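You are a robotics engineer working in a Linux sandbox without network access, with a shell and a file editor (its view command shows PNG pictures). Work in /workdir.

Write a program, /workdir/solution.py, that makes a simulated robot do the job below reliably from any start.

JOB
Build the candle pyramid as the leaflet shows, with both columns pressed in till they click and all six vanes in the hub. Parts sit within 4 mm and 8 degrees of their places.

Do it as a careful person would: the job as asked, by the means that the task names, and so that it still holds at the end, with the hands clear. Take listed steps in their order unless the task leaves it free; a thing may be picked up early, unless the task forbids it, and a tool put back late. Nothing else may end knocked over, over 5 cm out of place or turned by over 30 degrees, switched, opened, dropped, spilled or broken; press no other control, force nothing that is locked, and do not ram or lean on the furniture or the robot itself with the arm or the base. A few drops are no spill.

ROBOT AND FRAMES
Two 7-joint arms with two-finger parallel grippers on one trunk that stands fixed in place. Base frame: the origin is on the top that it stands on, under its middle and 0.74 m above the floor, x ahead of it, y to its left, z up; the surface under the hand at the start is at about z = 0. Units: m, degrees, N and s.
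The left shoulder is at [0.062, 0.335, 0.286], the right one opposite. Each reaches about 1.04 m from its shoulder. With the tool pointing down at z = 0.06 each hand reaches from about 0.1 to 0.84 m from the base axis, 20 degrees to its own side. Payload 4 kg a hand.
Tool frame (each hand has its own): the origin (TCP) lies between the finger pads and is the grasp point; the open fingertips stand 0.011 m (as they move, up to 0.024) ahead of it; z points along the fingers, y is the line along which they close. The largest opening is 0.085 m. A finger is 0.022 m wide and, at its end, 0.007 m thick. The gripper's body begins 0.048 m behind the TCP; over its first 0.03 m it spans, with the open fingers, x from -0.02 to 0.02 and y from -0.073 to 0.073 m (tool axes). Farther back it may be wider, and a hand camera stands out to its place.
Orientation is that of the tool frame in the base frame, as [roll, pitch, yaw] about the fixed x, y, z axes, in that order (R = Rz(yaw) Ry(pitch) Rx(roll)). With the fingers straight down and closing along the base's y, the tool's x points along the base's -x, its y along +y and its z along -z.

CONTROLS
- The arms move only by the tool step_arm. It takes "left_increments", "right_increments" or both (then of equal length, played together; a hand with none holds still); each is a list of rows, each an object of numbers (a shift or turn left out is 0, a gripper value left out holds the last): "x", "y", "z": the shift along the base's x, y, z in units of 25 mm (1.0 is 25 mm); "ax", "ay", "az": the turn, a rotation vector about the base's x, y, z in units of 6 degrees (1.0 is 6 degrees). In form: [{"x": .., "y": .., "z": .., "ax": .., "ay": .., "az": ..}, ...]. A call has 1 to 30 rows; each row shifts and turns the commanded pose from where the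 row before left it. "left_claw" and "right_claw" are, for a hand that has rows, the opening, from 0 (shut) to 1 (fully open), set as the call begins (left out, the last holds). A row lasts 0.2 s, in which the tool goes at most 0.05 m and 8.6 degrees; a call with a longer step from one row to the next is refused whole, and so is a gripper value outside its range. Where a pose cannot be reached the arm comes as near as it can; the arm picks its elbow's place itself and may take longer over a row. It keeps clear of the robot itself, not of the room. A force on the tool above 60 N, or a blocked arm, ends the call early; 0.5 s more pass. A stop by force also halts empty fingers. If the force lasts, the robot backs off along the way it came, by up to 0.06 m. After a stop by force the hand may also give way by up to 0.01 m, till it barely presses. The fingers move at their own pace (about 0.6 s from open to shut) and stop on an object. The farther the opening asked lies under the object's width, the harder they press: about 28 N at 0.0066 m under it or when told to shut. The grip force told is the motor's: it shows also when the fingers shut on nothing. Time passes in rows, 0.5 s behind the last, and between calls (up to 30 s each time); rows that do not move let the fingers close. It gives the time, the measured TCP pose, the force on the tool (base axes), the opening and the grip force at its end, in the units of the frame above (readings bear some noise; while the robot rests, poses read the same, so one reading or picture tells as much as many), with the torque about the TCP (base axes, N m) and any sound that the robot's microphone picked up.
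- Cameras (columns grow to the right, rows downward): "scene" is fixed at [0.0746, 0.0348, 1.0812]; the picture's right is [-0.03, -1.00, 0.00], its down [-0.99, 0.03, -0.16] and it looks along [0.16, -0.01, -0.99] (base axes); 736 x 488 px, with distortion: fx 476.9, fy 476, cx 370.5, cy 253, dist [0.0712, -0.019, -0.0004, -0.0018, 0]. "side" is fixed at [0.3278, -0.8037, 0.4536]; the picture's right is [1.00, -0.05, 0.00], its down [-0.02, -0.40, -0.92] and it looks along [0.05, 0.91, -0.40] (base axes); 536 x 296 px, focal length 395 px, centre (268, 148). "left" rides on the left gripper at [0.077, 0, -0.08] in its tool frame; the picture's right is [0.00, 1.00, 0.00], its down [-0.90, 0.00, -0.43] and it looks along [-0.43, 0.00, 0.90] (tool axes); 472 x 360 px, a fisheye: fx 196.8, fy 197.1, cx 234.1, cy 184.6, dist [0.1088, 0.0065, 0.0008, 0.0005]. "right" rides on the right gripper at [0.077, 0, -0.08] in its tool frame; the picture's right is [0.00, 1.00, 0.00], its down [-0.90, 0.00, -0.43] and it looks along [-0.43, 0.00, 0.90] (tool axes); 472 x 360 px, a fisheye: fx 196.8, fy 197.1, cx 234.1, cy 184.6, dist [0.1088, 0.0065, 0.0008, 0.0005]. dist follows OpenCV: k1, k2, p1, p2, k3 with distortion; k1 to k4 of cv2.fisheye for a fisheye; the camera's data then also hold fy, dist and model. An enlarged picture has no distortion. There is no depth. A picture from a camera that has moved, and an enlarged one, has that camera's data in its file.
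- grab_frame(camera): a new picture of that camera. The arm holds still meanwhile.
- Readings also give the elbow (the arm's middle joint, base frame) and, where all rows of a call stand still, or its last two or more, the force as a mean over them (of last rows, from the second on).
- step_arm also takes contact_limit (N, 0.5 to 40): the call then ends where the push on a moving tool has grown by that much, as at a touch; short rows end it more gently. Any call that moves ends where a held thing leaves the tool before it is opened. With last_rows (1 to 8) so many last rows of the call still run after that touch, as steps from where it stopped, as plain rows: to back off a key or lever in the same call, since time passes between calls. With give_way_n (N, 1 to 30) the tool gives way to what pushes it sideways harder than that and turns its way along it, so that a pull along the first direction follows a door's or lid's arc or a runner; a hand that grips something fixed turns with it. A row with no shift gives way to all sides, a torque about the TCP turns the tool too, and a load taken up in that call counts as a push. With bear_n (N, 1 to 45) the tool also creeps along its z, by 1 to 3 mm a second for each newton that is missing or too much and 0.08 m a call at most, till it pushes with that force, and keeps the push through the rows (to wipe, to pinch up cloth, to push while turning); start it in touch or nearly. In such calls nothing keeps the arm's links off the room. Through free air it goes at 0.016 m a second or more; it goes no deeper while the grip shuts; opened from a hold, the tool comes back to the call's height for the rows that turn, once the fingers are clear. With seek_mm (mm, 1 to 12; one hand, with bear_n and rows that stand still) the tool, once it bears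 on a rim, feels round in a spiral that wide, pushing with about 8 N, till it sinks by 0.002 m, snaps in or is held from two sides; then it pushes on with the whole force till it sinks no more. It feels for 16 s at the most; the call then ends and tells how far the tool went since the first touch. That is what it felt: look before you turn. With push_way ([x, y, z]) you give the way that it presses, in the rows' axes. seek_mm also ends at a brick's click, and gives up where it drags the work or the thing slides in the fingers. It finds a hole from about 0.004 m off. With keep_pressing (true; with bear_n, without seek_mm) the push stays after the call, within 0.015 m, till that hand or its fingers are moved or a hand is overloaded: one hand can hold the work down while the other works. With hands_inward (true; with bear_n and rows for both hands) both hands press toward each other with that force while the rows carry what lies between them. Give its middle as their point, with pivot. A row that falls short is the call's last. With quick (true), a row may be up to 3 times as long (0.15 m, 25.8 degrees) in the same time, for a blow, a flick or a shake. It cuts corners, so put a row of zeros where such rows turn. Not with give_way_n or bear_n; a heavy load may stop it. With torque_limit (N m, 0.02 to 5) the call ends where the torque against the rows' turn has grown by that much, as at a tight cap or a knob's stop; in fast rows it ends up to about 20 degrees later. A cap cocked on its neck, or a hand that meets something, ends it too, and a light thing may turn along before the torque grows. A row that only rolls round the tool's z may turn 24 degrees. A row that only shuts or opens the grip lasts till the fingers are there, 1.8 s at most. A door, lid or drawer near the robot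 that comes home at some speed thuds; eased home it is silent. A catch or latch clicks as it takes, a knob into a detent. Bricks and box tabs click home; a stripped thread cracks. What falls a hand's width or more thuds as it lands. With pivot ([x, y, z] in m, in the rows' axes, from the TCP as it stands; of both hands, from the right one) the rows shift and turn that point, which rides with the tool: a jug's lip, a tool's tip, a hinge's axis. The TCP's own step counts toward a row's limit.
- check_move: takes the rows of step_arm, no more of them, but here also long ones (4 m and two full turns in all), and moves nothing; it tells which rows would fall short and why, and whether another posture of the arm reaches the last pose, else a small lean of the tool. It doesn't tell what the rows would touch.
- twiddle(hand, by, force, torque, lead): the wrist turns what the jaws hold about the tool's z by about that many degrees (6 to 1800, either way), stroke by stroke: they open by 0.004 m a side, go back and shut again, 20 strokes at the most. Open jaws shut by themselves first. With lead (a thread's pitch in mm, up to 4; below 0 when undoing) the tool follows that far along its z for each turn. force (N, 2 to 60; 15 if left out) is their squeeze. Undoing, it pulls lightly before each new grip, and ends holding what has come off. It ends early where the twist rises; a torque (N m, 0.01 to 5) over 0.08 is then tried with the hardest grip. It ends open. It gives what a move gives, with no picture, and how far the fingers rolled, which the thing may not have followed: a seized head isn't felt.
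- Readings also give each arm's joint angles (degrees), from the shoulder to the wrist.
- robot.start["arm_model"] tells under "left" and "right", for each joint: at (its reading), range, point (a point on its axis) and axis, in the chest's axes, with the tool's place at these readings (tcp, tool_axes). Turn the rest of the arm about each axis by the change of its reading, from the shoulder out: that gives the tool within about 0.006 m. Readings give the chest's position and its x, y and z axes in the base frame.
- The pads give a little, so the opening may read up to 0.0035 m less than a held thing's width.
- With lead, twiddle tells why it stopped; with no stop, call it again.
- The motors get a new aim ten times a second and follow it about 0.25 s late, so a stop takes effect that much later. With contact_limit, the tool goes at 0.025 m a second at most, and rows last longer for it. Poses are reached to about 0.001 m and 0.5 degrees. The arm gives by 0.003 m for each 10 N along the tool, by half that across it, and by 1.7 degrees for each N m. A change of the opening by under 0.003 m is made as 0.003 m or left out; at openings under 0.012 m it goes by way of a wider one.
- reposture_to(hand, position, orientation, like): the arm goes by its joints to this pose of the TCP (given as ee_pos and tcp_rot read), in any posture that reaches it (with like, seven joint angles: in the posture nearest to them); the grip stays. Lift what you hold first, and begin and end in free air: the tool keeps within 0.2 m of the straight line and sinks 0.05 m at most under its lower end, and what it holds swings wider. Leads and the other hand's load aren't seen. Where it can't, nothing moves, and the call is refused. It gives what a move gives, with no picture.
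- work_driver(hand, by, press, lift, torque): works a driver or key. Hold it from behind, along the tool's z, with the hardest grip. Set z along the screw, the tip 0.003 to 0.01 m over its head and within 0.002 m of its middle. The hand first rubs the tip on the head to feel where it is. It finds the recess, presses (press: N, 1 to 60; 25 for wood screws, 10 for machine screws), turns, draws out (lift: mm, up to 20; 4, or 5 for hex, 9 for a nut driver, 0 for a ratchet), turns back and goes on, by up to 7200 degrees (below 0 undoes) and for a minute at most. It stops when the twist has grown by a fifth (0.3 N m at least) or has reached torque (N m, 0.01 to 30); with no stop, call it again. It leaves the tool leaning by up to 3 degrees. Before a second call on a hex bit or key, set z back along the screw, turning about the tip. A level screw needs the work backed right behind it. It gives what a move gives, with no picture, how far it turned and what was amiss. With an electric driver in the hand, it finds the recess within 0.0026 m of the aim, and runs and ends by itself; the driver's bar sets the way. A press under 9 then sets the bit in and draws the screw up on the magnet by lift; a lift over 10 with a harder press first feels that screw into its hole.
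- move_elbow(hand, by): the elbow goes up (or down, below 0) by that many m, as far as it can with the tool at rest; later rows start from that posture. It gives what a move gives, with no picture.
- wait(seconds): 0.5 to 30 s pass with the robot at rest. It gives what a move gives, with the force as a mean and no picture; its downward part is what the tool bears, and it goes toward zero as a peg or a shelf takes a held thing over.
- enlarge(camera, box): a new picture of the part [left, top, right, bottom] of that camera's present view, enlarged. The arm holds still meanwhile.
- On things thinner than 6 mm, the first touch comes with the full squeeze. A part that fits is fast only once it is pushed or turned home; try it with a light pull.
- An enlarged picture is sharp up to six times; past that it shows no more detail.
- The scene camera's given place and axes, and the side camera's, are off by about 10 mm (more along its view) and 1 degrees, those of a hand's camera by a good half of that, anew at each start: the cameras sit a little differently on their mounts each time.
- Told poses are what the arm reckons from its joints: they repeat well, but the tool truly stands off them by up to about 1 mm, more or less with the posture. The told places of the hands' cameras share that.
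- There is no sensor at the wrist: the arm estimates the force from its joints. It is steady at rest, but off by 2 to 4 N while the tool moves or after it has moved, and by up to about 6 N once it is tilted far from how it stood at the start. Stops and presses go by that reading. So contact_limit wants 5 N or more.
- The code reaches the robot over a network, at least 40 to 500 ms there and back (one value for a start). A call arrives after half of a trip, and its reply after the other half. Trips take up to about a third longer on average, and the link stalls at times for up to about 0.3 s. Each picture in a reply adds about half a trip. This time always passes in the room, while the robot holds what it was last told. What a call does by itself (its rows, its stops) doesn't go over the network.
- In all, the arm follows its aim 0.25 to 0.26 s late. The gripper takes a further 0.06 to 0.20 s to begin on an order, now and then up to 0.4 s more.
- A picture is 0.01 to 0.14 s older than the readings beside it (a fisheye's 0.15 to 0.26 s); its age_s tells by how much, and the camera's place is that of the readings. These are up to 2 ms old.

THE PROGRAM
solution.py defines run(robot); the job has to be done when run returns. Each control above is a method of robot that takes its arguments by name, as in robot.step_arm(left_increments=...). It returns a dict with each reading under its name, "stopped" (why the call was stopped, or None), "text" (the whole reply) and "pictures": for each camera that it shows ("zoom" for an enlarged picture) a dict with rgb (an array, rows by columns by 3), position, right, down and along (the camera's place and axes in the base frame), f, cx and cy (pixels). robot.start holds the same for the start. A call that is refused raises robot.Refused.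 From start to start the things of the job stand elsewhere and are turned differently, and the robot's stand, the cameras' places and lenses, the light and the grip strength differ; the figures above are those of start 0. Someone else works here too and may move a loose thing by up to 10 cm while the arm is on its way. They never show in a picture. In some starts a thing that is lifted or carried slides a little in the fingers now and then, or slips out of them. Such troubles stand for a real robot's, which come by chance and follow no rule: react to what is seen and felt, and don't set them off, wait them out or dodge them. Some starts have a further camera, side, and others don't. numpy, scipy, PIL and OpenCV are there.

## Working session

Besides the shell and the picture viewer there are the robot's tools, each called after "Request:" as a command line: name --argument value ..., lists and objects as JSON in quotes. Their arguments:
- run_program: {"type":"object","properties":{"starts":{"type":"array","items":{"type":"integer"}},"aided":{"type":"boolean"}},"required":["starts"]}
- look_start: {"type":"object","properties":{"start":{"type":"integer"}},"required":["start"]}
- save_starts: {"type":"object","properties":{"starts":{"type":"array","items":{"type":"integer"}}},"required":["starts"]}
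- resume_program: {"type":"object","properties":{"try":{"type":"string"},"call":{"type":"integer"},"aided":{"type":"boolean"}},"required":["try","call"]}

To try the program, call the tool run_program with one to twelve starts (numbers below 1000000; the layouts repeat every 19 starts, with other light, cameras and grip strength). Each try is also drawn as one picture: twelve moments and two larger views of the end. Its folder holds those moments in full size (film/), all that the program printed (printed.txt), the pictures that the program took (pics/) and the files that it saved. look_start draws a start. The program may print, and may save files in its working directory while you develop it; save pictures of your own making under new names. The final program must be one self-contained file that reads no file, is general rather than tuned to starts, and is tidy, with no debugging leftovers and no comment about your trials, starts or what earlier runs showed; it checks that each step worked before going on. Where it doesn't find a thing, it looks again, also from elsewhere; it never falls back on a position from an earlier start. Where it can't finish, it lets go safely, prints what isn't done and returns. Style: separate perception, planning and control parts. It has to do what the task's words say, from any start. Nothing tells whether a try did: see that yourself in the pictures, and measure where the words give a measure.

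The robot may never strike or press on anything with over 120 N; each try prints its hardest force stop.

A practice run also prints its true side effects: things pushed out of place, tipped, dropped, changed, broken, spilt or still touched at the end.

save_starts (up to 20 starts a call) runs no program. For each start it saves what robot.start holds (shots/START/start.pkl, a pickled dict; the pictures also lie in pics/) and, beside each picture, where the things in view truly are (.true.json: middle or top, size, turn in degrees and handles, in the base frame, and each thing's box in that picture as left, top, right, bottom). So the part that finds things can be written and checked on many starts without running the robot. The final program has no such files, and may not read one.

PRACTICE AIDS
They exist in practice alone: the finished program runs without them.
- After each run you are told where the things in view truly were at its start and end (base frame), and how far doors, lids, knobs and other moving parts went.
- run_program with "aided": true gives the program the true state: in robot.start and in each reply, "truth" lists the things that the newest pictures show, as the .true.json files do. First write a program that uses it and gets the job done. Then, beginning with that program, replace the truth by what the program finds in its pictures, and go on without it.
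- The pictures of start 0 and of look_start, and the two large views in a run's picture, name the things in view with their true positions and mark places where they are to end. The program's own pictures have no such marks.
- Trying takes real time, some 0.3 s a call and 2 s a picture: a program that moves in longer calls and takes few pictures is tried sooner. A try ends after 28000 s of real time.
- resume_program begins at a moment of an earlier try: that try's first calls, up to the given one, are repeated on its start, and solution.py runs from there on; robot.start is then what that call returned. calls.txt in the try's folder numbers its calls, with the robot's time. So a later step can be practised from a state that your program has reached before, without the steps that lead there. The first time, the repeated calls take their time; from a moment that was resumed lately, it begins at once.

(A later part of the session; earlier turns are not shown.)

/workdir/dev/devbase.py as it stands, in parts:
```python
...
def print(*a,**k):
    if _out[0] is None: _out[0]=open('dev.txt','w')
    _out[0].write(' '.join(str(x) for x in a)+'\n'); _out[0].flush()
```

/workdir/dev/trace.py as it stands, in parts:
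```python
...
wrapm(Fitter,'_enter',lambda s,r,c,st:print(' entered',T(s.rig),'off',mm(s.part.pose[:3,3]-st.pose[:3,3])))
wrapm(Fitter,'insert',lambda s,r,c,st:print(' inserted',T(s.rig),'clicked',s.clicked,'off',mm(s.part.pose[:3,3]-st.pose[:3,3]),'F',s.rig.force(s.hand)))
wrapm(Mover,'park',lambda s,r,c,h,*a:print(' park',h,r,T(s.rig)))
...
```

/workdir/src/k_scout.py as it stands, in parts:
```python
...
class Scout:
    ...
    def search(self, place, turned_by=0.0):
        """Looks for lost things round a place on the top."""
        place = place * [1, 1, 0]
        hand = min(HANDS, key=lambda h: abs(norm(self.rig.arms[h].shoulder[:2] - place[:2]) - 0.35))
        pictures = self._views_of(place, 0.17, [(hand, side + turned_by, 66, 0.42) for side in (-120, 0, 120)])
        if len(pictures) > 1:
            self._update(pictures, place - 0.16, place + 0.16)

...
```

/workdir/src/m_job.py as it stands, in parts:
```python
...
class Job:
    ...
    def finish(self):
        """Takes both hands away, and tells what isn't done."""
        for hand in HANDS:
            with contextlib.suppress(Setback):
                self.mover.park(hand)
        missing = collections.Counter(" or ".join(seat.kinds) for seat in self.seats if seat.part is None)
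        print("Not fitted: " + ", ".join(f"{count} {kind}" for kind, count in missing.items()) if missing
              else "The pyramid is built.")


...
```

```bash
cd /workdir/dev; cat > sm.py <<'E'
"""sm.py RUNPREFIX: condensed traces"""
import sys,glob,re
for d in sorted(glob.glob(f'/workdir/runs/{sys.argv[1]}*'),key=lambda d:int(d.split('start')[1])):
    try: L=open(d+'/dev.txt').read().split('\n')
    except FileNotFoundError: continue
    out=[]; dips=0; cur=None
    for l in L:
        if l.startswith('PLAN'):
            w=l.split(); kind=w[3]; typ=re.search(r'(left|right) (\w+)',l); t={'Seat':'','BarSeat':'','Spot':'>','NoneType':'!'}[typ[2]]
            out.append(f'{t}{kind[:3]}{typ[1][0].upper()}'); cur=w[2]; dips=0
        elif l.startswith(' watch'): dips+=1
        elif l.startswith(' inserted') and dips>1+out[-1].startswith('bar'): out[-1]+=f'*{dips}'
        elif l.startswith('Setback'): out.append(f'\n   [{cur} {l[9:100]}]')
        elif l.startswith('SURVEY'): m=re.search(r'c(\d+) lost \[(.*?)\]',l); out.append(f"S{m[1]}({m[2].replace(chr(39),'').replace(' ','')})")
        elif l.startswith('INSPECT'): out.append('I'+l.split()[2][1:])
        elif l.startswith('  >> call') and 'snap' not in l: out.append('{'+re.sub(r'\s+',' ',l[10:])[:110]+'}')
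        elif l.startswith(' LOSE') and 'fitted' in l: out.append('UNBOOK-'+l.split()[1])
        elif l.startswith(('The pyr','Not fitted','END')) or 'Error' in l: out.append('\n   '+l[:150])
    s=' '.join(out); s=re.sub(r'(\n   \[\w+ (no \w.*?taken\.)\] S\d+\([a-z,]*\) ){3,}',r'\n   [many: \2] ',s)
    print(d[14:]+':',s)
E
python3 sm.py 017
```

```text
017_start19: S44() colR {54 step_arm t=123 stopped in row 6 (right hand): the held thing left the tool; the commanded pose is now the m} 
   [c44 the right hand didn't arrive: stopped in row 6 (right hand): the held thing left the tool; ] S62() colR S128() 
   [many: no column could be taken.] 
   [c62 no column could be taken.] 
   Not fitted: 1 column, 1 turntable, 3 tree or toadstool, 4 candle, 1 bar, 2 knob, 1 hub, 6 vane 
   END real 855 cpu 176 calls 425
017_start20: {1 step_arm t=7 None ['head pan, tilt: [20.3, 68.8]']} {2 step_arm t=9 None ['head pan, tilt: [20.3, 68.8]']} {7 step_arm t=16 None ['head pan, tilt: [20.3, 68.8]']} {8 step_arm t=19 None ['head pan, tilt: [20.3, 68.8]']} {13 step_arm t=23 None ['head pan, tilt: [20.3, 68.8]']} {18 step_arm t=27 None ['head pan, tilt: [20.3, 68.8]']} {23 step_arm t=35 None ['head pan, tilt: [20.3, 68.8]']} {28 step_arm t=37 None ['head pan, tilt: [20.3, 68.8]']} {29 reposture_to t=44 None ['head pan, tilt: [20.3, 68.8]']} {30 reposture_to t=50 None ['head pan, tilt: [20.3, 68.8]']} {31 step_arm t=52 None ['head pan, tilt: [20.3, 68.8]']} {36 step_arm t=57 None ['head pan, tilt: [20.3, 68.8]']} {37 step_arm t=58 None ['head pan, tilt: [20.3, 68.8]']} {38 reposture_to t=62 None ['head pan, tilt: [20.3, 68.8]']} {39 step_arm t=62 None ['head pan, tilt: [20.3, 68.8]']} {41 step_arm t=64 None ['head pan, tilt: [20.3, 68.8]']} {42 reposture_to t=74 None ['head pan, tilt: [20.3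, 68.8]']} {43 step_arm t=75 None ['head pan, tilt: [20.3, 68.8]']} {45 step_arm t=82 None ['head pan, tilt: [20.3, 68.8]']} {46 step_arm t=83 None ['head pan, tilt: [20.3, 68.8]']} {48 step_arm t=86 None ['head pan, tilt: [20.3, 68.8]']} S49() colR {50 step_arm t=120 None ['head pan, tilt: [20.3, 68.8]']} {51 step_arm t=121 None ['head pan, tilt: [20.3, 68.8]']} {53 step_arm t=122 None ['head pan, tilt: [20.3, 68.8]']} {54 step_arm t=125 None ['head pan, tilt: [20.3, 68.8]']} {55 step_arm t=127 None ['head pan, tilt: [20.3, 68.8]']} {56 step_arm t=128 None ['head pan, tilt: [20.3, 68.8]']} {57 step_arm t=130 None ['head pan, tilt: [20.3, 68.8]']} {58 step_arm t=136 None ['head pan, tilt: [20.3, 68.8]']} {59 step_arm t=137 None ['head pan, tilt: [20.3, 68.8]']} {61 step_arm t=140 None ['head pan, tilt: [20.3, 68.8]']} {62 step_arm t=144 None ['head pan, tilt: [20.3, 68.8]']} {65 step_arm t=146 None ['head pan, tilt: [20.3, 68.8]']} {68 step_arm t=148 None ['head pan, tilt: [20.3, 68.8]']} {69 step_arm t=149 None ['head pan, tilt: [20.3, 68.8]']} {70 step_arm t=151 None ['head pan, tilt: [20.3, 68.8]']} {71 step_arm t=153 None ['head pan, tilt: [20.3, 68.8]']} {72 step_arm t=154 None ['head pan, tilt: [20.3, 68.8]']} {73 step_arm t=155 None ['head pan, tilt: [20.3, 68.8]']} {74 step_arm t=157 None ['head pan, tilt: [20.3, 68.8]']} {75 step_arm t=158 None ['head pan, tilt: [20.3, 68.8]']} {76 step_arm t=161 None ['head pan, tilt: [20.3, 68.8]']} {77 step_arm t=163 None ['head pan, tilt: [20.3, 68.8]']} {79 step_arm t=168 None ['head pan, tilt: [20.3, 68.8]']} {80 step_arm t=169 None ['head pan, tilt: [20.3, 68.8]']} {81 step_arm t=171 None ['head pan, tilt: [20.3, 68.8]']} colR {84 step_arm t=176 None ['head pan, tilt: [20.3, 68.8]']} {85 step_arm t=177 None ['head pan, tilt: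 [20.3, 68.8]']} {87 step_arm t=179 None ['head pan, tilt: [20.3, 68.8]']} {88 step_arm t=181 None ['head pan, tilt: [20.3, 68.8]']} {89 step_arm t=183 None ['head pan, tilt: [20.3, 68.8]']} {90 step_arm t=184 None ['head pan, tilt: [20.3, 68.8]']} {91 step_arm t=186 None ['head pan, tilt: [20.3, 68.8]']} {92 step_arm t=191 None ['head pan, tilt: [20.3, 68.8]']} {93 step_arm t=197 None ['head pan, tilt: [20.3, 68.8]']} {94 step_arm t=198 None ['head pan, tilt: [20.3, 68.8]']} {96 step_arm t=200 None ['head pan, tilt: [20.3, 68.8]']} {97 step_arm t=205 None ['head pan, tilt: [20.3, 68.8]']} {100 step_arm t=208 None ['head pan, tilt: [20.3, 68.8]']} {103 step_arm t=209 None ['head pan, tilt: [20.3, 68.8]']} {104 step_arm t=210 None ['head pan, tilt: [20.3, 68.8]']} {105 step_arm t=212 None ['head pan, tilt: [20.3, 68.8]']} {106 step_arm t=214 None ['head pan, tilt: [20.3, 68.8]']} {107 step_arm t=216 None ['head pan, tilt: [20.3, 68.8]']} {108 step_arm t=217 None ['head pan, tilt: [20.3, 68.8]']} {109 step_arm t=219 None ['head pan, tilt: [20.3, 68.8]']} {110 step_arm t=220 None ['head pan, tilt: [20.3, 68.8]']} {111 step_arm t=223 None ['head pan, tilt: [20.3, 68.8]']} {112 step_arm t=225 None ['head pan, tilt: [20.3, 68.8]']} {114 step_arm t=230 None ['head pan, tilt: [20.3, 68.8]']} {115 step_arm t=232 None ['head pan, tilt: [20.3, 68.8]']} {116 step_arm t=234 None ['head pan, tilt: [20.3, 68.8]']} turR {119 step_arm t=238 None ['head pan, tilt: [20.3, 68.8]']} {120 step_arm t=239 None ['head pan, tilt: [20.3, 68.8]']} {122 step_arm t=240 None ['head pan, tilt: [20.3, 68.8]']} {123 step_arm t=244 None ['head pan, tilt: [20.3, 68.8]']} {124 step_arm t=245 None ['head pan, tilt: [20.3, 68.8]']} {125 step_arm t=246 None ['head pan, tilt: [20.3, 68.8]']} {126 step_arm t=248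 None ['head pan, tilt: [20.3, 68.8]']} {127 step_arm t=255 None ['head pan, tilt: [20.3, 68.8]']} {128 step_arm t=256 None ['head pan, tilt: [20.3, 68.8]']} {130 step_arm t=259 None ['head pan, tilt: [20.3, 68.8]']} {133 step_arm t=262 None ['head pan, tilt: [20.3, 68.8]']} {136 step_arm t=264 None ['head pan, tilt: [20.3, 68.8]']} {137 step_arm t=265 None ['head pan, tilt: [20.3, 68.8]']} {138 step_arm t=267 None ['head pan, tilt: [20.3, 68.8]']} {139 step_arm t=269 None ['head pan, tilt: [20.3, 68.8]']} {140 step_arm t=270 None ['head pan, tilt: [20.3, 68.8]']} {141 step_arm t=272 None ['head pan, tilt: [20.3, 68.8]']} {142 step_arm t=274 None ['head pan, tilt: [20.3, 68.8]']} {143 step_arm t=276 None ['head pan, tilt: [20.3, 68.8]']} {144 step_arm t=277 None ['head pan, tilt: [20.3, 68.8]']} {145 step_arm t=278 None ['head pan, tilt: [20.3, 68.8]']} {146 step_arm t=280 None ['head pan, tilt: [20.3, 68.8]']} treR {149 step_arm t=291 None ['head pan, tilt: [20.3, 68.8]']} {150 step_arm t=292 None ['head pan, tilt: [20.3, 68.8]']} {152 step_arm t=294 None ['head pan, tilt: [20.3, 68.8]']} {153 step_arm t=297 None ['head pan, tilt: [20.3, 68.8]']} {154 step_arm t=299 None ['head pan, tilt: [20.3, 68.8]']} {155 step_arm t=300 None ['head pan, tilt: [20.3, 68.8]']} {156 step_arm t=302 None ['head pan, tilt: [20.3, 68.8]']} {157 step_arm t=308 None ['head pan, tilt: [20.3, 68.8]']} {158 step_arm t=309 None ['head pan, tilt: [20.3, 68.8]']} {160 step_arm t=311 None ['head pan, tilt: [20.3, 68.8]']} {163 step_arm t=315 None ['head pan, tilt: [20.3, 68.8]']} {166 step_arm t=317 None ['head pan, tilt: [20.3, 68.8]']} {167 step_arm t=318 None ['head pan, tilt: [20.3, 68.8]']} {168 step_arm t=320 None ['head pan, tilt: [20.3, 68.8]']} {169 step_arm t=322 None ['head pan, tilt: [20.3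, 68.8]']} {170 step_arm t=324 None ['head pan, tilt: [20.3, 68.8]']} {171 step_arm t=325 None ['head pan, tilt: [20.3, 68.8]']} {172 step_arm t=326 None ['head pan, tilt: [20.3, 68.8]']} {173 step_arm t=329 None ['head pan, tilt: [20.3, 68.8]']} !turL {176 step_arm t=339 None ['head pan, tilt: [20.3, 68.8]']} {177 step_arm t=344 None ['head pan, tilt: [20.3, 68.8]']} {178 step_arm t=346 None ['head pan, tilt: [20.3, 68.8]']} {180 step_arm t=347 None ['head pan, tilt: [20.3, 68.8]']} {181 step_arm t=350 None ['head pan, tilt: [20.3, 68.8]']} {182 step_arm t=352 None ['head pan, tilt: [20.3, 68.8]']} {183 step_arm t=353 None ['head pan, tilt: [20.3, 68.8]']} {184 step_arm t=359 None ['head pan, tilt: [20.3, 68.8]']} {185 step_arm t=360 None ['head pan, tilt: [20.3, 68.8]']} {186 step_arm t=361 None ['head pan, tilt: [20.3, 68.8]']} {187 step_arm t=364 None ['head pan, tilt: [20.3, 68.8]']} toaR {188 step_arm t=368 None ['head pan, tilt: [20.3, 68.8]']} {189 step_arm t=370 None ['head pan, tilt: [20.3, 68.8]']} {191 step_arm t=371 None ['head pan, tilt: [20.3, 68.8]']} {192 step_arm t=373 None ['head pan, tilt: [20.3, 68.8]']} {193 step_arm t=375 None ['head pan, tilt: [20.3, 68.8]']} {194 step_arm t=376 None ['head pan, tilt: [20.3, 68.8]']} {195 step_arm t=378 None ['head pan, tilt: [20.3, 68.8]']} {196 step_arm t=383 None ['head pan, tilt: [20.3, 68.8]']} {197 step_arm t=389 None ['head pan, tilt: [20.3, 68.8]']} {198 step_arm t=390 None ['head pan, tilt: [20.3, 68.8]']} {200 step_arm t=393 None ['head pan, tilt: [20.3, 68.8]']} {201 step_arm t=400 None ['head pan, tilt: [20.3, 68.8]']} {204 step_arm t=402 None ['head pan, tilt: [20.3, 68.8]']} {207 step_arm t=404 None ['head pan, tilt: [20.3, 68.8]']} {208 step_arm t=405 None ['head pan, tilt: [20.3, 68.8]']} {209 step_arm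 t=407 None ['head pan, tilt: [20.3, 68.8]']} {210 step_arm t=408 None ['head pan, tilt: [20.3, 68.8]']} {211 step_arm t=410 None ['head pan, tilt: [20.3, 68.8]']} {212 step_arm t=412 None ['head pan, tilt: [20.3, 68.8]']} {213 step_arm t=413 None ['head pan, tilt: [20.3, 68.8]']} {214 step_arm t=414 None ['head pan, tilt: [20.3, 68.8]']} {215 step_arm t=416 None ['head pan, tilt: [20.3, 68.8]']} !turL {218 step_arm t=427 None ['head pan, tilt: [20.3, 68.8]']} {219 step_arm t=432 None ['head pan, tilt: [20.3, 68.8]']} {220 step_arm t=433 None ['head pan, tilt: [20.3, 68.8]']} {222 step_arm t=434 None ['head pan, tilt: [20.3, 68.8]']} {223 step_arm t=437 None ['head pan, tilt: [20.3, 68.8]']} {224 step_arm t=439 None ['head pan, tilt: [20.3, 68.8]']} {225 step_arm t=440 None ['head pan, tilt: [20.3, 68.8]']} {226 step_arm t=446 None ['head pan, tilt: [20.3, 68.8]']} {227 step_arm t=447 None ['head pan, tilt: [20.3, 68.8]']} {228 step_arm t=449 None ['head pan, tilt: [20.3, 68.8]']} {229 step_arm t=451 None ['head pan, tilt: [20.3, 68.8]']} treR {230 step_arm t=457 None ['head pan, tilt: [20.3, 68.8]']} {231 step_arm t=458 None ['head pan, tilt: [20.3, 68.8]']} {233 step_arm t=459 None ['head pan, tilt: [20.3, 68.8]']} {234 step_arm t=463 None ['head pan, tilt: [20.3, 68.8]']} {235 step_arm t=464 None ['head pan, tilt: [20.3, 68.8]']} {236 step_arm t=465 None ['head pan, tilt: [20.3, 68.8]']} {237 step_arm t=466 None ['head pan, tilt: [20.3, 68.8]']} {238 step_arm t=468 None ['head pan, tilt: [20.3, 68.8]']} {239 step_arm t=471 None ['head pan, tilt: [20.3, 68.8]']} {240 reposture_to t=475 None ['head pan, tilt: [20.3, 68.8]']} {241 step_arm t=476 None ['head pan, tilt: [20.3, 68.8]']} {242 step_arm t=483 None ['head pan, tilt: [20.3, 68.8]']} {243 step_arm t=485 None ['head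 pan, tilt: [20.3, 68.8]']} {244 step_arm t=486 None ['head pan, tilt: [20.3, 68.8]']} {246 step_arm t=488 None ['head pan, tilt: [20.3, 68.8]']} {247 step_arm t=496 None ['head pan, tilt: [20.3, 68.8]']} {248 step_arm t=497 None ['head pan, tilt: [20.3, 68.8]']} {251 step_arm t=500 None ['head pan, tilt: [20.3, 68.8]']} {254 step_arm t=501 None ['head pan, tilt: [20.3, 68.8]']} {255 step_arm t=502 None ['head pan, tilt: [20.3, 68.8]']} {256 step_arm t=504 None ['head pan, tilt: [20.3, 68.8]']} {257 step_arm t=506 None ['head pan, tilt: [20.3, 68.8]']} {258 step_arm t=508 None ['head pan, tilt: [20.3, 68.8]']} {259 step_arm t=510 None ['head pan, tilt: [20.3, 68.8]']} {260 step_arm t=511 None ['head pan, tilt: [20.3, 68.8]']} {261 step_arm t=514 None ['head pan, tilt: [20.3, 68.8]']} canR {264 step_arm t=519 None ['head pan, tilt: [20.3, 68.8]']} {265 step_arm t=520 None ['head pan, tilt: [20.3, 68.8]']} {267 step_arm t=521 None ['head pan, tilt: [20.3, 68.8]']} {268 step_arm t=524 None ['head pan, tilt: [20.3, 68.8]']} {269 step_arm t=525 None ['head pan, tilt: [20.3, 68.8]']} {270 step_arm t=527 None ['head pan, tilt: [20.3, 68.8]']} {271 step_arm t=529 None ['head pan, tilt: [20.3, 68.8]']} {272 step_arm t=534 None ['head pan, tilt: [20.3, 68.8]']} {273 step_arm t=535 None ['head pan, tilt: [20.3, 68.8]']} {275 step_arm t=537 None ['head pan, tilt: [20.3, 68.8]']} {278 step_arm t=541 None ['head pan, tilt: [20.3, 68.8]']} {281 step_arm t=542 None ['head pan, tilt: [20.3, 68.8]']} {282 step_arm t=543 None ['head pan, tilt: [20.3, 68.8]']} {283 step_arm t=546 None ['head pan, tilt: [20.3, 68.8]']} {284 step_arm t=546 None ['head pan, tilt: [20.3, 68.8]']} {285 step_arm t=548 None ['head pan, tilt: [20.3, 68.8]']} {286 step_arm t=549 None ['head pan, tilt: [20.3, 68.8]']}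 {287 step_arm t=551 None ['head pan, tilt: [20.3, 68.8]']} {288 step_arm t=552 None ['head pan, tilt: [20.3, 68.8]']} {289 step_arm t=554 None ['head pan, tilt: [20.3, 68.8]']} {290 step_arm t=555 None ['head pan, tilt: [20.3, 68.8]']} {291 step_arm t=557 None ['head pan, tilt: [20.3, 68.8]']} {292 step_arm t=558 None ['head pan, tilt: [20.3, 68.8]']} {293 step_arm t=560 None ['head pan, tilt: [20.3, 68.8]']} {294 step_arm t=561 None ['head pan, tilt: [20.3, 68.8]']} {295 step_arm t=563 None ['head pan, tilt: [20.3, 68.8]']} {296 step_arm t=564 None ['head pan, tilt: [20.3, 68.8]']} {297 step_arm t=565 None ['head pan, tilt: [20.3, 68.8]']} {298 step_arm t=568 None ['head pan, tilt: [20.3, 68.8]']} canR {301 step_arm t=572 None ['head pan, tilt: [20.3, 68.8]']} {302 step_arm t=573 None ['head pan, tilt: [20.3, 68.8]']} {304 step_arm t=574 None ['head pan, tilt: [20.3, 68.8]']} {305 step_arm t=577 None ['head pan, tilt: [20.3, 68.8]']} {306 step_arm t=579 None ['head pan, tilt: [20.3, 68.8]']} {307 step_arm t=580 None ['head pan, tilt: [20.3, 68.8]']} {308 step_arm t=581 None ['head pan, tilt: [20.3, 68.8]']} {309 step_arm t=583 None ['head pan, tilt: [20.3, 68.8]']} {310 step_arm t=588 None ['head pan, tilt: [20.3, 68.8]']} {311 step_arm t=589 None ['head pan, tilt: [20.3, 68.8]']} {313 step_arm t=591 None ['head pan, tilt: [20.3, 68.8]']} {314 step_arm t=595 None ['head pan, tilt: [20.3, 68.8]']} {317 step_arm t=597 None ['head pan, tilt: [20.3, 68.8]']} {320 step_arm t=598 None ['head pan, tilt: [20.3, 68.8]']} {321 step_arm t=599 None ['head pan, tilt: [20.3, 68.8]']} {322 step_arm t=602 None ['head pan, tilt: [20.3, 68.8]']} {323 step_arm t=603 None ['head pan, tilt: [20.3, 68.8]']} {324 step_arm t=604 None ['head pan, tilt: [20.3, 68.8]']} {325 step_arm t=605 None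 ['head pan, tilt: [20.3, 68.8]']} {326 step_arm t=607 None ['head pan, tilt: [20.3, 68.8]']} {327 step_arm t=608 None ['head pan, tilt: [20.3, 68.8]']} {328 step_arm t=610 None ['head pan, tilt: [20.3, 68.8]']} {329 step_arm t=611 None ['head pan, tilt: [20.3, 68.8]']} {330 step_arm t=613 None ['head pan, tilt: [20.3, 68.8]']} {331 step_arm t=614 None ['head pan, tilt: [20.3, 68.8]']} {332 step_arm t=616 None ['head pan, tilt: [20.3, 68.8]']} {333 step_arm t=618 None ['head pan, tilt: [20.3, 68.8]']} {334 step_arm t=619 None ['head pan, tilt: [20.3, 68.8]']} {335 step_arm t=621 None ['head pan, tilt: [20.3, 68.8]']} canR {338 step_arm t=627 None ['head pan, tilt: [20.3, 68.8]']} {339 step_arm t=628 None ['head pan, tilt: [20.3, 68.8]']} {341 step_arm t=629 None ['head pan, tilt: [20.3, 68.8]']} {342 step_arm t=632 None ['head pan, tilt: [20.3, 68.8]']} {343 step_arm t=634 None ['head pan, til< truncated 13629 characters >{645 step_arm t=1189 None ['head pan, tilt: [20.3, 68.8]']} {646 step_arm t=1191 None ['head pan, tilt: [20.3, 68.8]']} {647 step_arm t=1196 None ['head pan, tilt: [20.3, 68.8]']} {648 step_arm t=1203 None ['head pan, tilt: [20.3, 68.8]']} {649 step_arm t=1207 None ['head pan, tilt: [20.3, 68.8]']} {650 step_arm t=1208 None ['head pan, tilt: [20.3, 68.8]']} {652 step_arm t=1211 None ['head pan, tilt: [20.3, 68.8]']} {653 step_arm t=1219 None ['head pan, tilt: [20.3, 68.8]']} {654 step_arm t=1220 None ['head pan, tilt: [20.3, 68.8]']} {657 step_arm t=1222 None ['head pan, tilt: [20.3, 68.8]']} {660 step_arm t=1224 None ['head pan, tilt: [20.3, 68.8]']} {661 step_arm t=1225 None ['head pan, tilt: [20.3, 68.8]']} {662 step_arm t=1228 None ['head pan, tilt: [20.3, 68.8]']} {663 step_arm t=1229 None ['head pan, tilt: [20.3, 68.8]']} {664 step_arm t=1231 None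 ['head pan, tilt: [20.3, 68.8]']} {665 step_arm t=1233 None ['head pan, tilt: [20.3, 68.8]']} {666 step_arm t=1234 None ['head pan, tilt: [20.3, 68.8]']} {667 step_arm t=1236 None ['head pan, tilt: [20.3, 68.8]']} {668 step_arm t=1238 None ['head pan, tilt: [20.3, 68.8]']} vanL {671 step_arm t=1244 None ['head pan, tilt: [20.3, 68.8]']} {672 step_arm t=1246 None ['head pan, tilt: [20.3, 68.8]']} {674 step_arm t=1247 None ['head pan, tilt: [20.3, 68.8]']} {675 step_arm t=1249 None ['head pan, tilt: [20.3, 68.8]']} {676 step_arm t=1251 None ['head pan, tilt: [20.3, 68.8]']} {677 step_arm t=1252 None ['head pan, tilt: [20.3, 68.8]']} {678 step_arm t=1254 None ['head pan, tilt: [20.3, 68.8]']} {679 step_arm t=1259 None ['head pan, tilt: [20.3, 68.8]']} {680 step_arm t=1260 None ['head pan, tilt: [20.3, 68.8]']} {682 step_arm t=1262 None ['head pan, tilt: [20.3, 68.8]']} {685 step_arm t=1265 None ['head pan, tilt: [20.3, 68.8]']} {688 step_arm t=1267 None ['head pan, tilt: [20.3, 68.8]']} {689 step_arm t=1268 None ['head pan, tilt: [20.3, 68.8]']} {690 step_arm t=1270 None ['head pan, tilt: [20.3, 68.8]']} {691 step_arm t=1271 None ['head pan, tilt: [20.3, 68.8]']} {692 step_arm t=1273 None ['head pan, tilt: [20.3, 68.8]']} {693 step_arm t=1275 None ['head pan, tilt: [20.3, 68.8]']} {694 step_arm t=1277 None ['head pan, tilt: [20.3, 68.8]']} {695 step_arm t=1278 None ['head pan, tilt: [20.3, 68.8]']} {696 step_arm t=1279 None ['head pan, tilt: [20.3, 68.8]']} {697 step_arm t=1281 None ['head pan, tilt: [20.3, 68.8]']} vanL {700 step_arm t=1285 None ['head pan, tilt: [20.3, 68.8]']} {701 reposture_to t=1300 None ['head pan, tilt: [20.3, 68.8]']} {702 step_arm t=1302 None ['head pan, tilt: [20.3, 68.8]']} {703 step_arm t=1303 None ['head pan, tilt: [20.3, 68.8]']} {705 step_arm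 t=1304 None ['head pan, tilt: [20.3, 68.8]']} {706 step_arm t=1307 None ['head pan, tilt: [20.3, 68.8]']} {707 step_arm t=1309 None ['head pan, tilt: [20.3, 68.8]']} {708 step_arm t=1310 None ['head pan, tilt: [20.3, 68.8]']} {709 step_arm t=1312 None ['head pan, tilt: [20.3, 68.8]']} {710 step_arm t=1318 None ['head pan, tilt: [20.3, 68.8]']} {711 reposture_to t=1323 None ['head pan, tilt: [20.3, 68.8]']} {712 step_arm t=1325 None ['head pan, tilt: [20.3, 68.8]']} {713 step_arm t=1326 None ['head pan, tilt: [20.3, 68.8]']} {715 step_arm t=1328 None ['head pan, tilt: [20.3, 68.8]']} {718 step_arm t=1331 None ['head pan, tilt: [20.3, 68.8]']} {721 step_arm t=1333 None ['head pan, tilt: [20.3, 68.8]']} {722 step_arm t=1334 None ['head pan, tilt: [20.3, 68.8]']} {723 step_arm t=1336 None ['head pan, tilt: [20.3, 68.8]']} {724 step_arm t=1338 None ['head pan, tilt: [20.3, 68.8]']} {725 step_arm t=1340 None ['head pan, tilt: [20.3, 68.8]']} {726 step_arm t=1342 None ['head pan, tilt: [20.3, 68.8]']} {727 step_arm t=1343 None ['head pan, tilt: [20.3, 68.8]']} {728 step_arm t=1344 None ['head pan, tilt: [20.3, 68.8]']} {729 step_arm t=1346 None ['head pan, tilt: [20.3, 68.8]']} vanR {732 step_arm t=1354 None ['head pan, tilt: [20.3, 68.8]']} {733 step_arm t=1355 None ['head pan, tilt: [20.3, 68.8]']} {734 reposture_to t=1359 None ['head pan, tilt: [20.3, 68.8]']} {735 reposture_to t=1363 None ['head pan, tilt: [20.3, 68.8]']} {736 step_arm t=1364 None ['head pan, tilt: [20.3, 68.8]']} {737 step_arm t=1365 None ['head pan, tilt: [20.3, 68.8]']} {739 step_arm t=1367 None ['head pan, tilt: [20.3, 68.8]']} {740 step_arm t=1369 None ['head pan, tilt: [20.3, 68.8]']} {741 step_arm t=1371 None ['head pan, tilt: [20.3, 68.8]']} {742 step_arm t=1372 None ['head pan, tilt: [20.3, 68.8]']}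 {743 step_arm t=1373 None ['head pan, tilt: [20.3, 68.8]']} {744 step_arm t=1376 None ['head pan, tilt: [20.3, 68.8]']} {745 step_arm t=1378 None ['head pan, tilt: [20.3, 68.8]']} {746 reposture_to t=1383 None ['head pan, tilt: [20.3, 68.8]']} {747 step_arm t=1384 None ['head pan, tilt: [20.3, 68.8]']} {748 step_arm t=1385 None ['head pan, tilt: [20.3, 68.8]']} {750 step_arm t=1387 None ['head pan, tilt: [20.3, 68.8]']} {751 step_arm t=1391 None ['head pan, tilt: [20.3, 68.8]']} {754 step_arm t=1394 None ['head pan, tilt: [20.3, 68.8]']} {757 step_arm t=1395 None ['head pan, tilt: [20.3, 68.8]']} {758 step_arm t=1396 None ['head pan, tilt: [20.3, 68.8]']} {759 step_arm t=1399 None ['head pan, tilt: [20.3, 68.8]']} {760 step_arm t=1400 None ['head pan, tilt: [20.3, 68.8]']} {761 step_arm t=1401 None ['head pan, tilt: [20.3, 68.8]']} {762 step_arm t=1403 None ['head pan, tilt: [20.3, 68.8]']} {763 step_arm t=1405 None ['head pan, tilt: [20.3, 68.8]']} {764 step_arm t=1406 None ['head pan, tilt: [20.3, 68.8]']} {765 step_arm t=1408 None ['head pan, tilt: [20.3, 68.8]']} {766 step_arm t=1410 None ['head pan, tilt: [20.3, 68.8]']} {769 step_arm t=1432 None ['head pan, tilt: [20.3, 68.8]']} {774 step_arm t=1436 None ['head pan, tilt: [20.3, 68.8]']} {779 step_arm t=1440 None ['head pan, tilt: [20.3, 68.8]']} {784 step_arm t=1445 None ['head pan, tilt: [20.3, 68.8]']} {789 step_arm t=1446 None ['head pan, tilt: [20.3, 68.8]']} {790 reposture_to t=1454 None ['head pan, tilt: [20.3, 68.8]']} {791 step_arm t=1455 None ['head pan, tilt: [20.3, 68.8]']} {796 step_arm t=1462 None ['head pan, tilt: [20.3, 68.8]']} S800() 
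   [c731 no vane could be taken.] {801 step_arm t=1498 None ['head pan, tilt: [20.3, 68.8]']} {802 step_arm t=1502 None ['head pan, tilt: [20.3, 68.8]']} {807 step_arm t=1509 None ['head pan, tilt: [20.3, 68.8]']} {808 step_arm t=1511 None ['head pan, tilt: [20.3, 68.8]']} {813 step_arm t=1515 None ['head pan, tilt: [20.3, 68.8]']} {818 step_arm t=1519 None ['head pan, tilt: [20.3, 68.8]']} {823 step_arm t=1527 None ['head pan, tilt: [20.3, 68.8]']} {828 step_arm t=1534 None ['head pan, tilt: [20.3, 68.8]']} S832() 
   [c731 no vane could be taken.] {833 step_arm t=1567 None ['head pan, tilt: [20.3, 68.8]']} {834 step_arm t=1569 None ['head pan, tilt: [20.3, 68.8]']} {839 step_arm t=1577 None ['head pan, tilt: [20.3, 68.8]']} {840 step_arm t=1580 None ['head pan, tilt: [20.3, 68.8]']} {845 step_arm t=1584 None ['head pan, tilt: [20.3, 68.8]']} {850 step_arm t=1588 None ['head pan, tilt: [20.3, 68.8]']} {855 step_arm t=1596 None ['head pan, tilt: [20.3, 68.8]']} {860 step_arm t=1603 None ['head pan, tilt: [20.3, 68.8]']} {861 step_arm t=1604 None ['head pan, tilt: [20.3, 68.8]']} S865() 
   [c731 no vane could be taken.] {866 step_arm t=1639 None ['head pan, tilt: [20.3, 68.8]']} {867 step_arm t=1643 None ['head pan, tilt: [20.3, 68.8]']} {872 step_arm t=1650 None ['head pan, tilt: [20.3, 68.8]']} {873 step_arm t=1652 None ['head pan, tilt: [20.3, 68.8]']} {878 step_arm t=1656 None ['head pan, tilt: [20.3, 68.8]']} {883 step_arm t=1661 None ['head pan, tilt: [20.3, 68.8]']} {888 step_arm t=1668 None ['head pan, tilt: [20.3, 68.8]']} {893 step_arm t=1674 None ['head pan, tilt: [20.3, 68.8]']} S897() 
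   [c731 no vane could be taken.] {898 step_arm t=1704 None ['head pan, tilt: [20.3, 68.8]']} {903 step_arm t=1707 None ['head pan, tilt: [20.3, 68.8]']} {908 step_arm t=1712 None ['head pan, tilt: [20.3, 68.8]']} {913 step_arm t=1716 None ['head pan, tilt: [20.3, 68.8]']} {918 step_arm t=1722 None ['head pan, tilt: [20.3, 68.8]']} {923 step_arm t=1730 None ['head pan, tilt: [20.3, 68.8]']} {924 step_arm t=1730 None ['head pan, tilt: [20.3, 68.8]']} S928() 
   [c731 no vane could be taken.] {929 step_arm t=1761 None ['head pan, tilt: [20.3, 68.8]']} {934 step_arm t=1768 None ['head pan, tilt: [20.3, 68.8]']} {935 step_arm t=1771 None ['head pan, tilt: [20.3, 68.8]']} {940 step_arm t=1775 None ['head pan, tilt: [20.3, 68.8]']} {945 step_arm t=1779 None ['head pan, tilt: [20.3, 68.8]']} {950 step_arm t=1787 None ['head pan, tilt: [20.3, 68.8]']} {955 step_arm t=1794 None ['head pan, tilt: [20.3, 68.8]']} S959() 
   [c731 no vane could be taken.] {960 step_arm t=1827 None ['head pan, tilt: [20.3, 68.8]']} {961 step_arm t=1830 None ['head pan, tilt: [20.3, 68.8]']} {966 step_arm t=1837 None ['head pan, tilt: [20.3, 68.8]']} {967 step_arm t=1840 None ['head pan, tilt: [20.3, 68.8]']} {972 step_arm t=1844 None ['head pan, tilt: [20.3, 68.8]']} {977 step_arm t=1848 None ['head pan, tilt: [20.3, 68.8]']} {982 step_arm t=1855 None ['head pan, tilt: [20.3, 68.8]']} {987 step_arm t=1858 None ['head pan, tilt: [20.3, 68.8]']} {988 reposture_to t=1866 None ['head pan, tilt: [20.3, 68.8]']} {989 step_arm t=1868 None ['head pan, tilt: [20.3, 68.8]']} S993() 
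   [c731 no vane could be taken.] {994 step_arm t=1902 None ['head pan, tilt: [20.3, 68.8]']} {995 step_arm t=1903 None ['head pan, tilt: [20.3, 68.8]']} {1000 step_arm t=1911 None ['head pan, tilt: [20.3, 68.8]']} {1001 step_arm t=1915 None ['head pan, tilt: [20.3, 68.8]']} {1006 step_arm t=1919 None ['head pan, tilt: [20.3, 68.8]']} {1011 step_arm t=1923 None ['head pan, tilt: [20.3, 68.8]']} {1016 step_arm t=1925 None ['head pan, tilt: [20.3, 68.8]']} {1017 reposture_to t=1933 None ['head pan, tilt: [20.3, 68.8]']} {1018 step_arm t=1934 None ['head pan, tilt: [20.3, 68.8]']} {1023 step_arm t=1941 None ['head pan, tilt: [20.3, 68.8]']} S1027() 
   [c731 no vane could be taken.] {1028 step_arm t=1975 None ['head pan, tilt: [20.3, 68.8]']} {1029 step_arm t=1979 None ['head pan, tilt: [20.3, 68.8]']} {1034 step_arm t=1986 None ['head pan, tilt: [20.3, 68.8]']} {1035 step_arm t=1988 None ['head pan, tilt: [20.3, 68.8]']} {1040 step_arm t=1992 None ['head pan, tilt: [20.3, 68.8]']} {1045 step_arm t=1996 None ['head pan, tilt: [20.3, 68.8]']} {1050 step_arm t=2004 None ['head pan, tilt: [20.3, 68.8]']} {1055 step_arm t=2011 None ['head pan, tilt: [20.3, 68.8]']} S1059() 
   [c731 no vane could be taken.] {1060 step_arm t=2044 None ['head pan, tilt: [20.3, 68.8]']} {1061 step_arm t=2046 None ['head pan, tilt: [20.3, 68.8]']} {1066 step_arm t=2053 None ['head pan, tilt: [20.3, 68.8]']} {1067 step_arm t=2056 None ['head pan, tilt: [20.3, 68.8]']} {1072 step_arm t=2061 None ['head pan, tilt: [20.3, 68.8]']} {1077 step_arm t=2065 None ['head pan, tilt: [20.3, 68.8]']} {1082 step_arm t=2072 None ['head pan, tilt: [20.3, 68.8]']} {1087 step_arm t=2080 None ['head pan, tilt: [20.3, 68.8]']} {1088 step_arm t=2081 None ['head pan, tilt: [20.3, 68.8]']} S1092() 
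   [c731 no vane could be taken.] {1093 step_arm t=2091 None ['head pan, tilt: [20.3, 68.8]']} {1094 step_arm t=2095 None ['head pan, tilt: [20.3, 68.8]']} 
   Not fitted: 1 vane 
   END real 2708 cpu 454 calls 1094
017_start21: S47() colR colR turR !turR treR !turR toaR !turR treR canR canR canR canR I422 barL knoR !knoR knoL !knoR hubR vanL vanL vanR vanR vanR vanL I814 
   The pyramid is built. 
   END real 1965 cpu 181 calls 816
017_start22: S44() colR 
   [c44 the column and its seat weren't seen well.] I116 S126() colR 
   [c126 the column and its seat weren't seen well.] I176 S182() colR 
   [c182 the column didn't go in.] I299 S308() colL colL turR toaR !turR treR !turR treR canR canR canR canR I665 barL knoL !knoR knoL !knoL hubR vanL vanL vanL vanL vanL S1041() 
   [many: no vane could be taken.] 
   [c980 no vane could be taken.] 
   Not fitted: 1 vane 
   END real 3407 cpu 473 calls 1343
017_start23: S46() colR colR turR toaL !turL treR !turR treL canR canR canR canR !canL I412 barL knoR !knoR knoR !knoL hubL vanL*2 vanL vanL vanL {691 step_arm t=1367 stopped in row 7 (left hand): the held thing left the tool; the commanded pose is now the } 
   [c682 the left hand didn't arrive: stopped in row 7 (left hand): the held thing left the tool; th] S699() vanR 
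   [c699 the right hand found no way to the vane.] vanR 
   [c701 the right hand found no way to the vane.] vanL !vanR vanR 
   [c751 the right hand found no way to the vane.] vanR 
   [c756 the right hand found no way to the vane.] vanR 
   [c758 the right hand found no way to the vane.] vanR 
   [c760 the right hand found no way to the vane.] vanR 
   [c762 the right hand found no way to the vane.] vanR 
   [c764 the right hand found no way to the vane.] vanR 
   [c766 the right hand found no way to the vane.] vanR 
   [c768 the right hand found no way to the vane.] vanR 
   [c770 the right hand found no way to the vane.] vanR 
   [c772 the right hand found no way to the vane.] 
   Not fitted: 2 vane 
   END real 1999 cpu 183 calls 776
017_start24: S50() colL colL turL !turL treL !turL toaL !turL treL canL canL canL canR I450 barL 
   [c450 the bar isn't where it was.] I466 S472() barL knoL !knoL knoL !knoL hubL vanL 
   [c637 the vane wasn't seen in its seat.] I680 vanL vanL vanR vanL S844() 
   [many: no vane could be taken.] 
   [c780 no vane could be taken.] 
   Not fitted: 1 vane 
   END real 3174 cpu 514 calls 1147
017_start25: S43() colR colR turR {119 step_arm t=261 stopped in row 6 (right hand): the held thing left the tool; the commanded pose is now the } 
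   [c110 the right hand didn't arrive: stopped in row 6 (right hand): the held thing left the tool; ] S127() turR toaR 
   [c160 the toadstool isn't where it was.] S172() toaR*2 !turL treR !turL S307() 
   [many: no tree or toadstool could be taken.] 
   [c262 no tree or toadstool could be taken.] 
   Not fitted: 1 tree or toadstool, 4 candle, 1 bar, 2 knob, 1 hub, 6 vane 
   END real 1345 cpu 229 calls 607
017_start26: S45() colR colL turL treL !turL treL !turL toaL canR canR canR canR I408 barL knoL knoL !knoL hubL vanL vanL vanL 
   [c615 the vane and its seat weren't seen well.] UNBOOK-tree I665 S671(tree) S680(tree) S710(tree) S744(tree) 
   [c615 no tree or toadstool could be taken.] S756(tree) S788() S819(tree) 
   [c615 no tree or toadstool could be taken.] S831() S862(tree) 
   [c615 no tree or toadstool could be taken.] S871() S902(tree) 
   [c615 no tree or toadstool could be taken.] S908(tree) S944(tree) S976() 
   [c615 no tree or toadstool could be taken.] S1007(tree) 
   [c615 no tree or toadstool could be taken.] S1019() S1050(tree) 
   [c615 no tree or toadstool could be taken.] S1059() S1090(tree) 
   [c615 no tree or toadstool could be taken.] S1096(tree) S1133(tree) S1165() 
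   [c615 no tree or toadstool could be taken.] 
   Not fitted: 1 tree or toadstool, 4 vane 
   END real 2787 cpu 492 calls 1167
```

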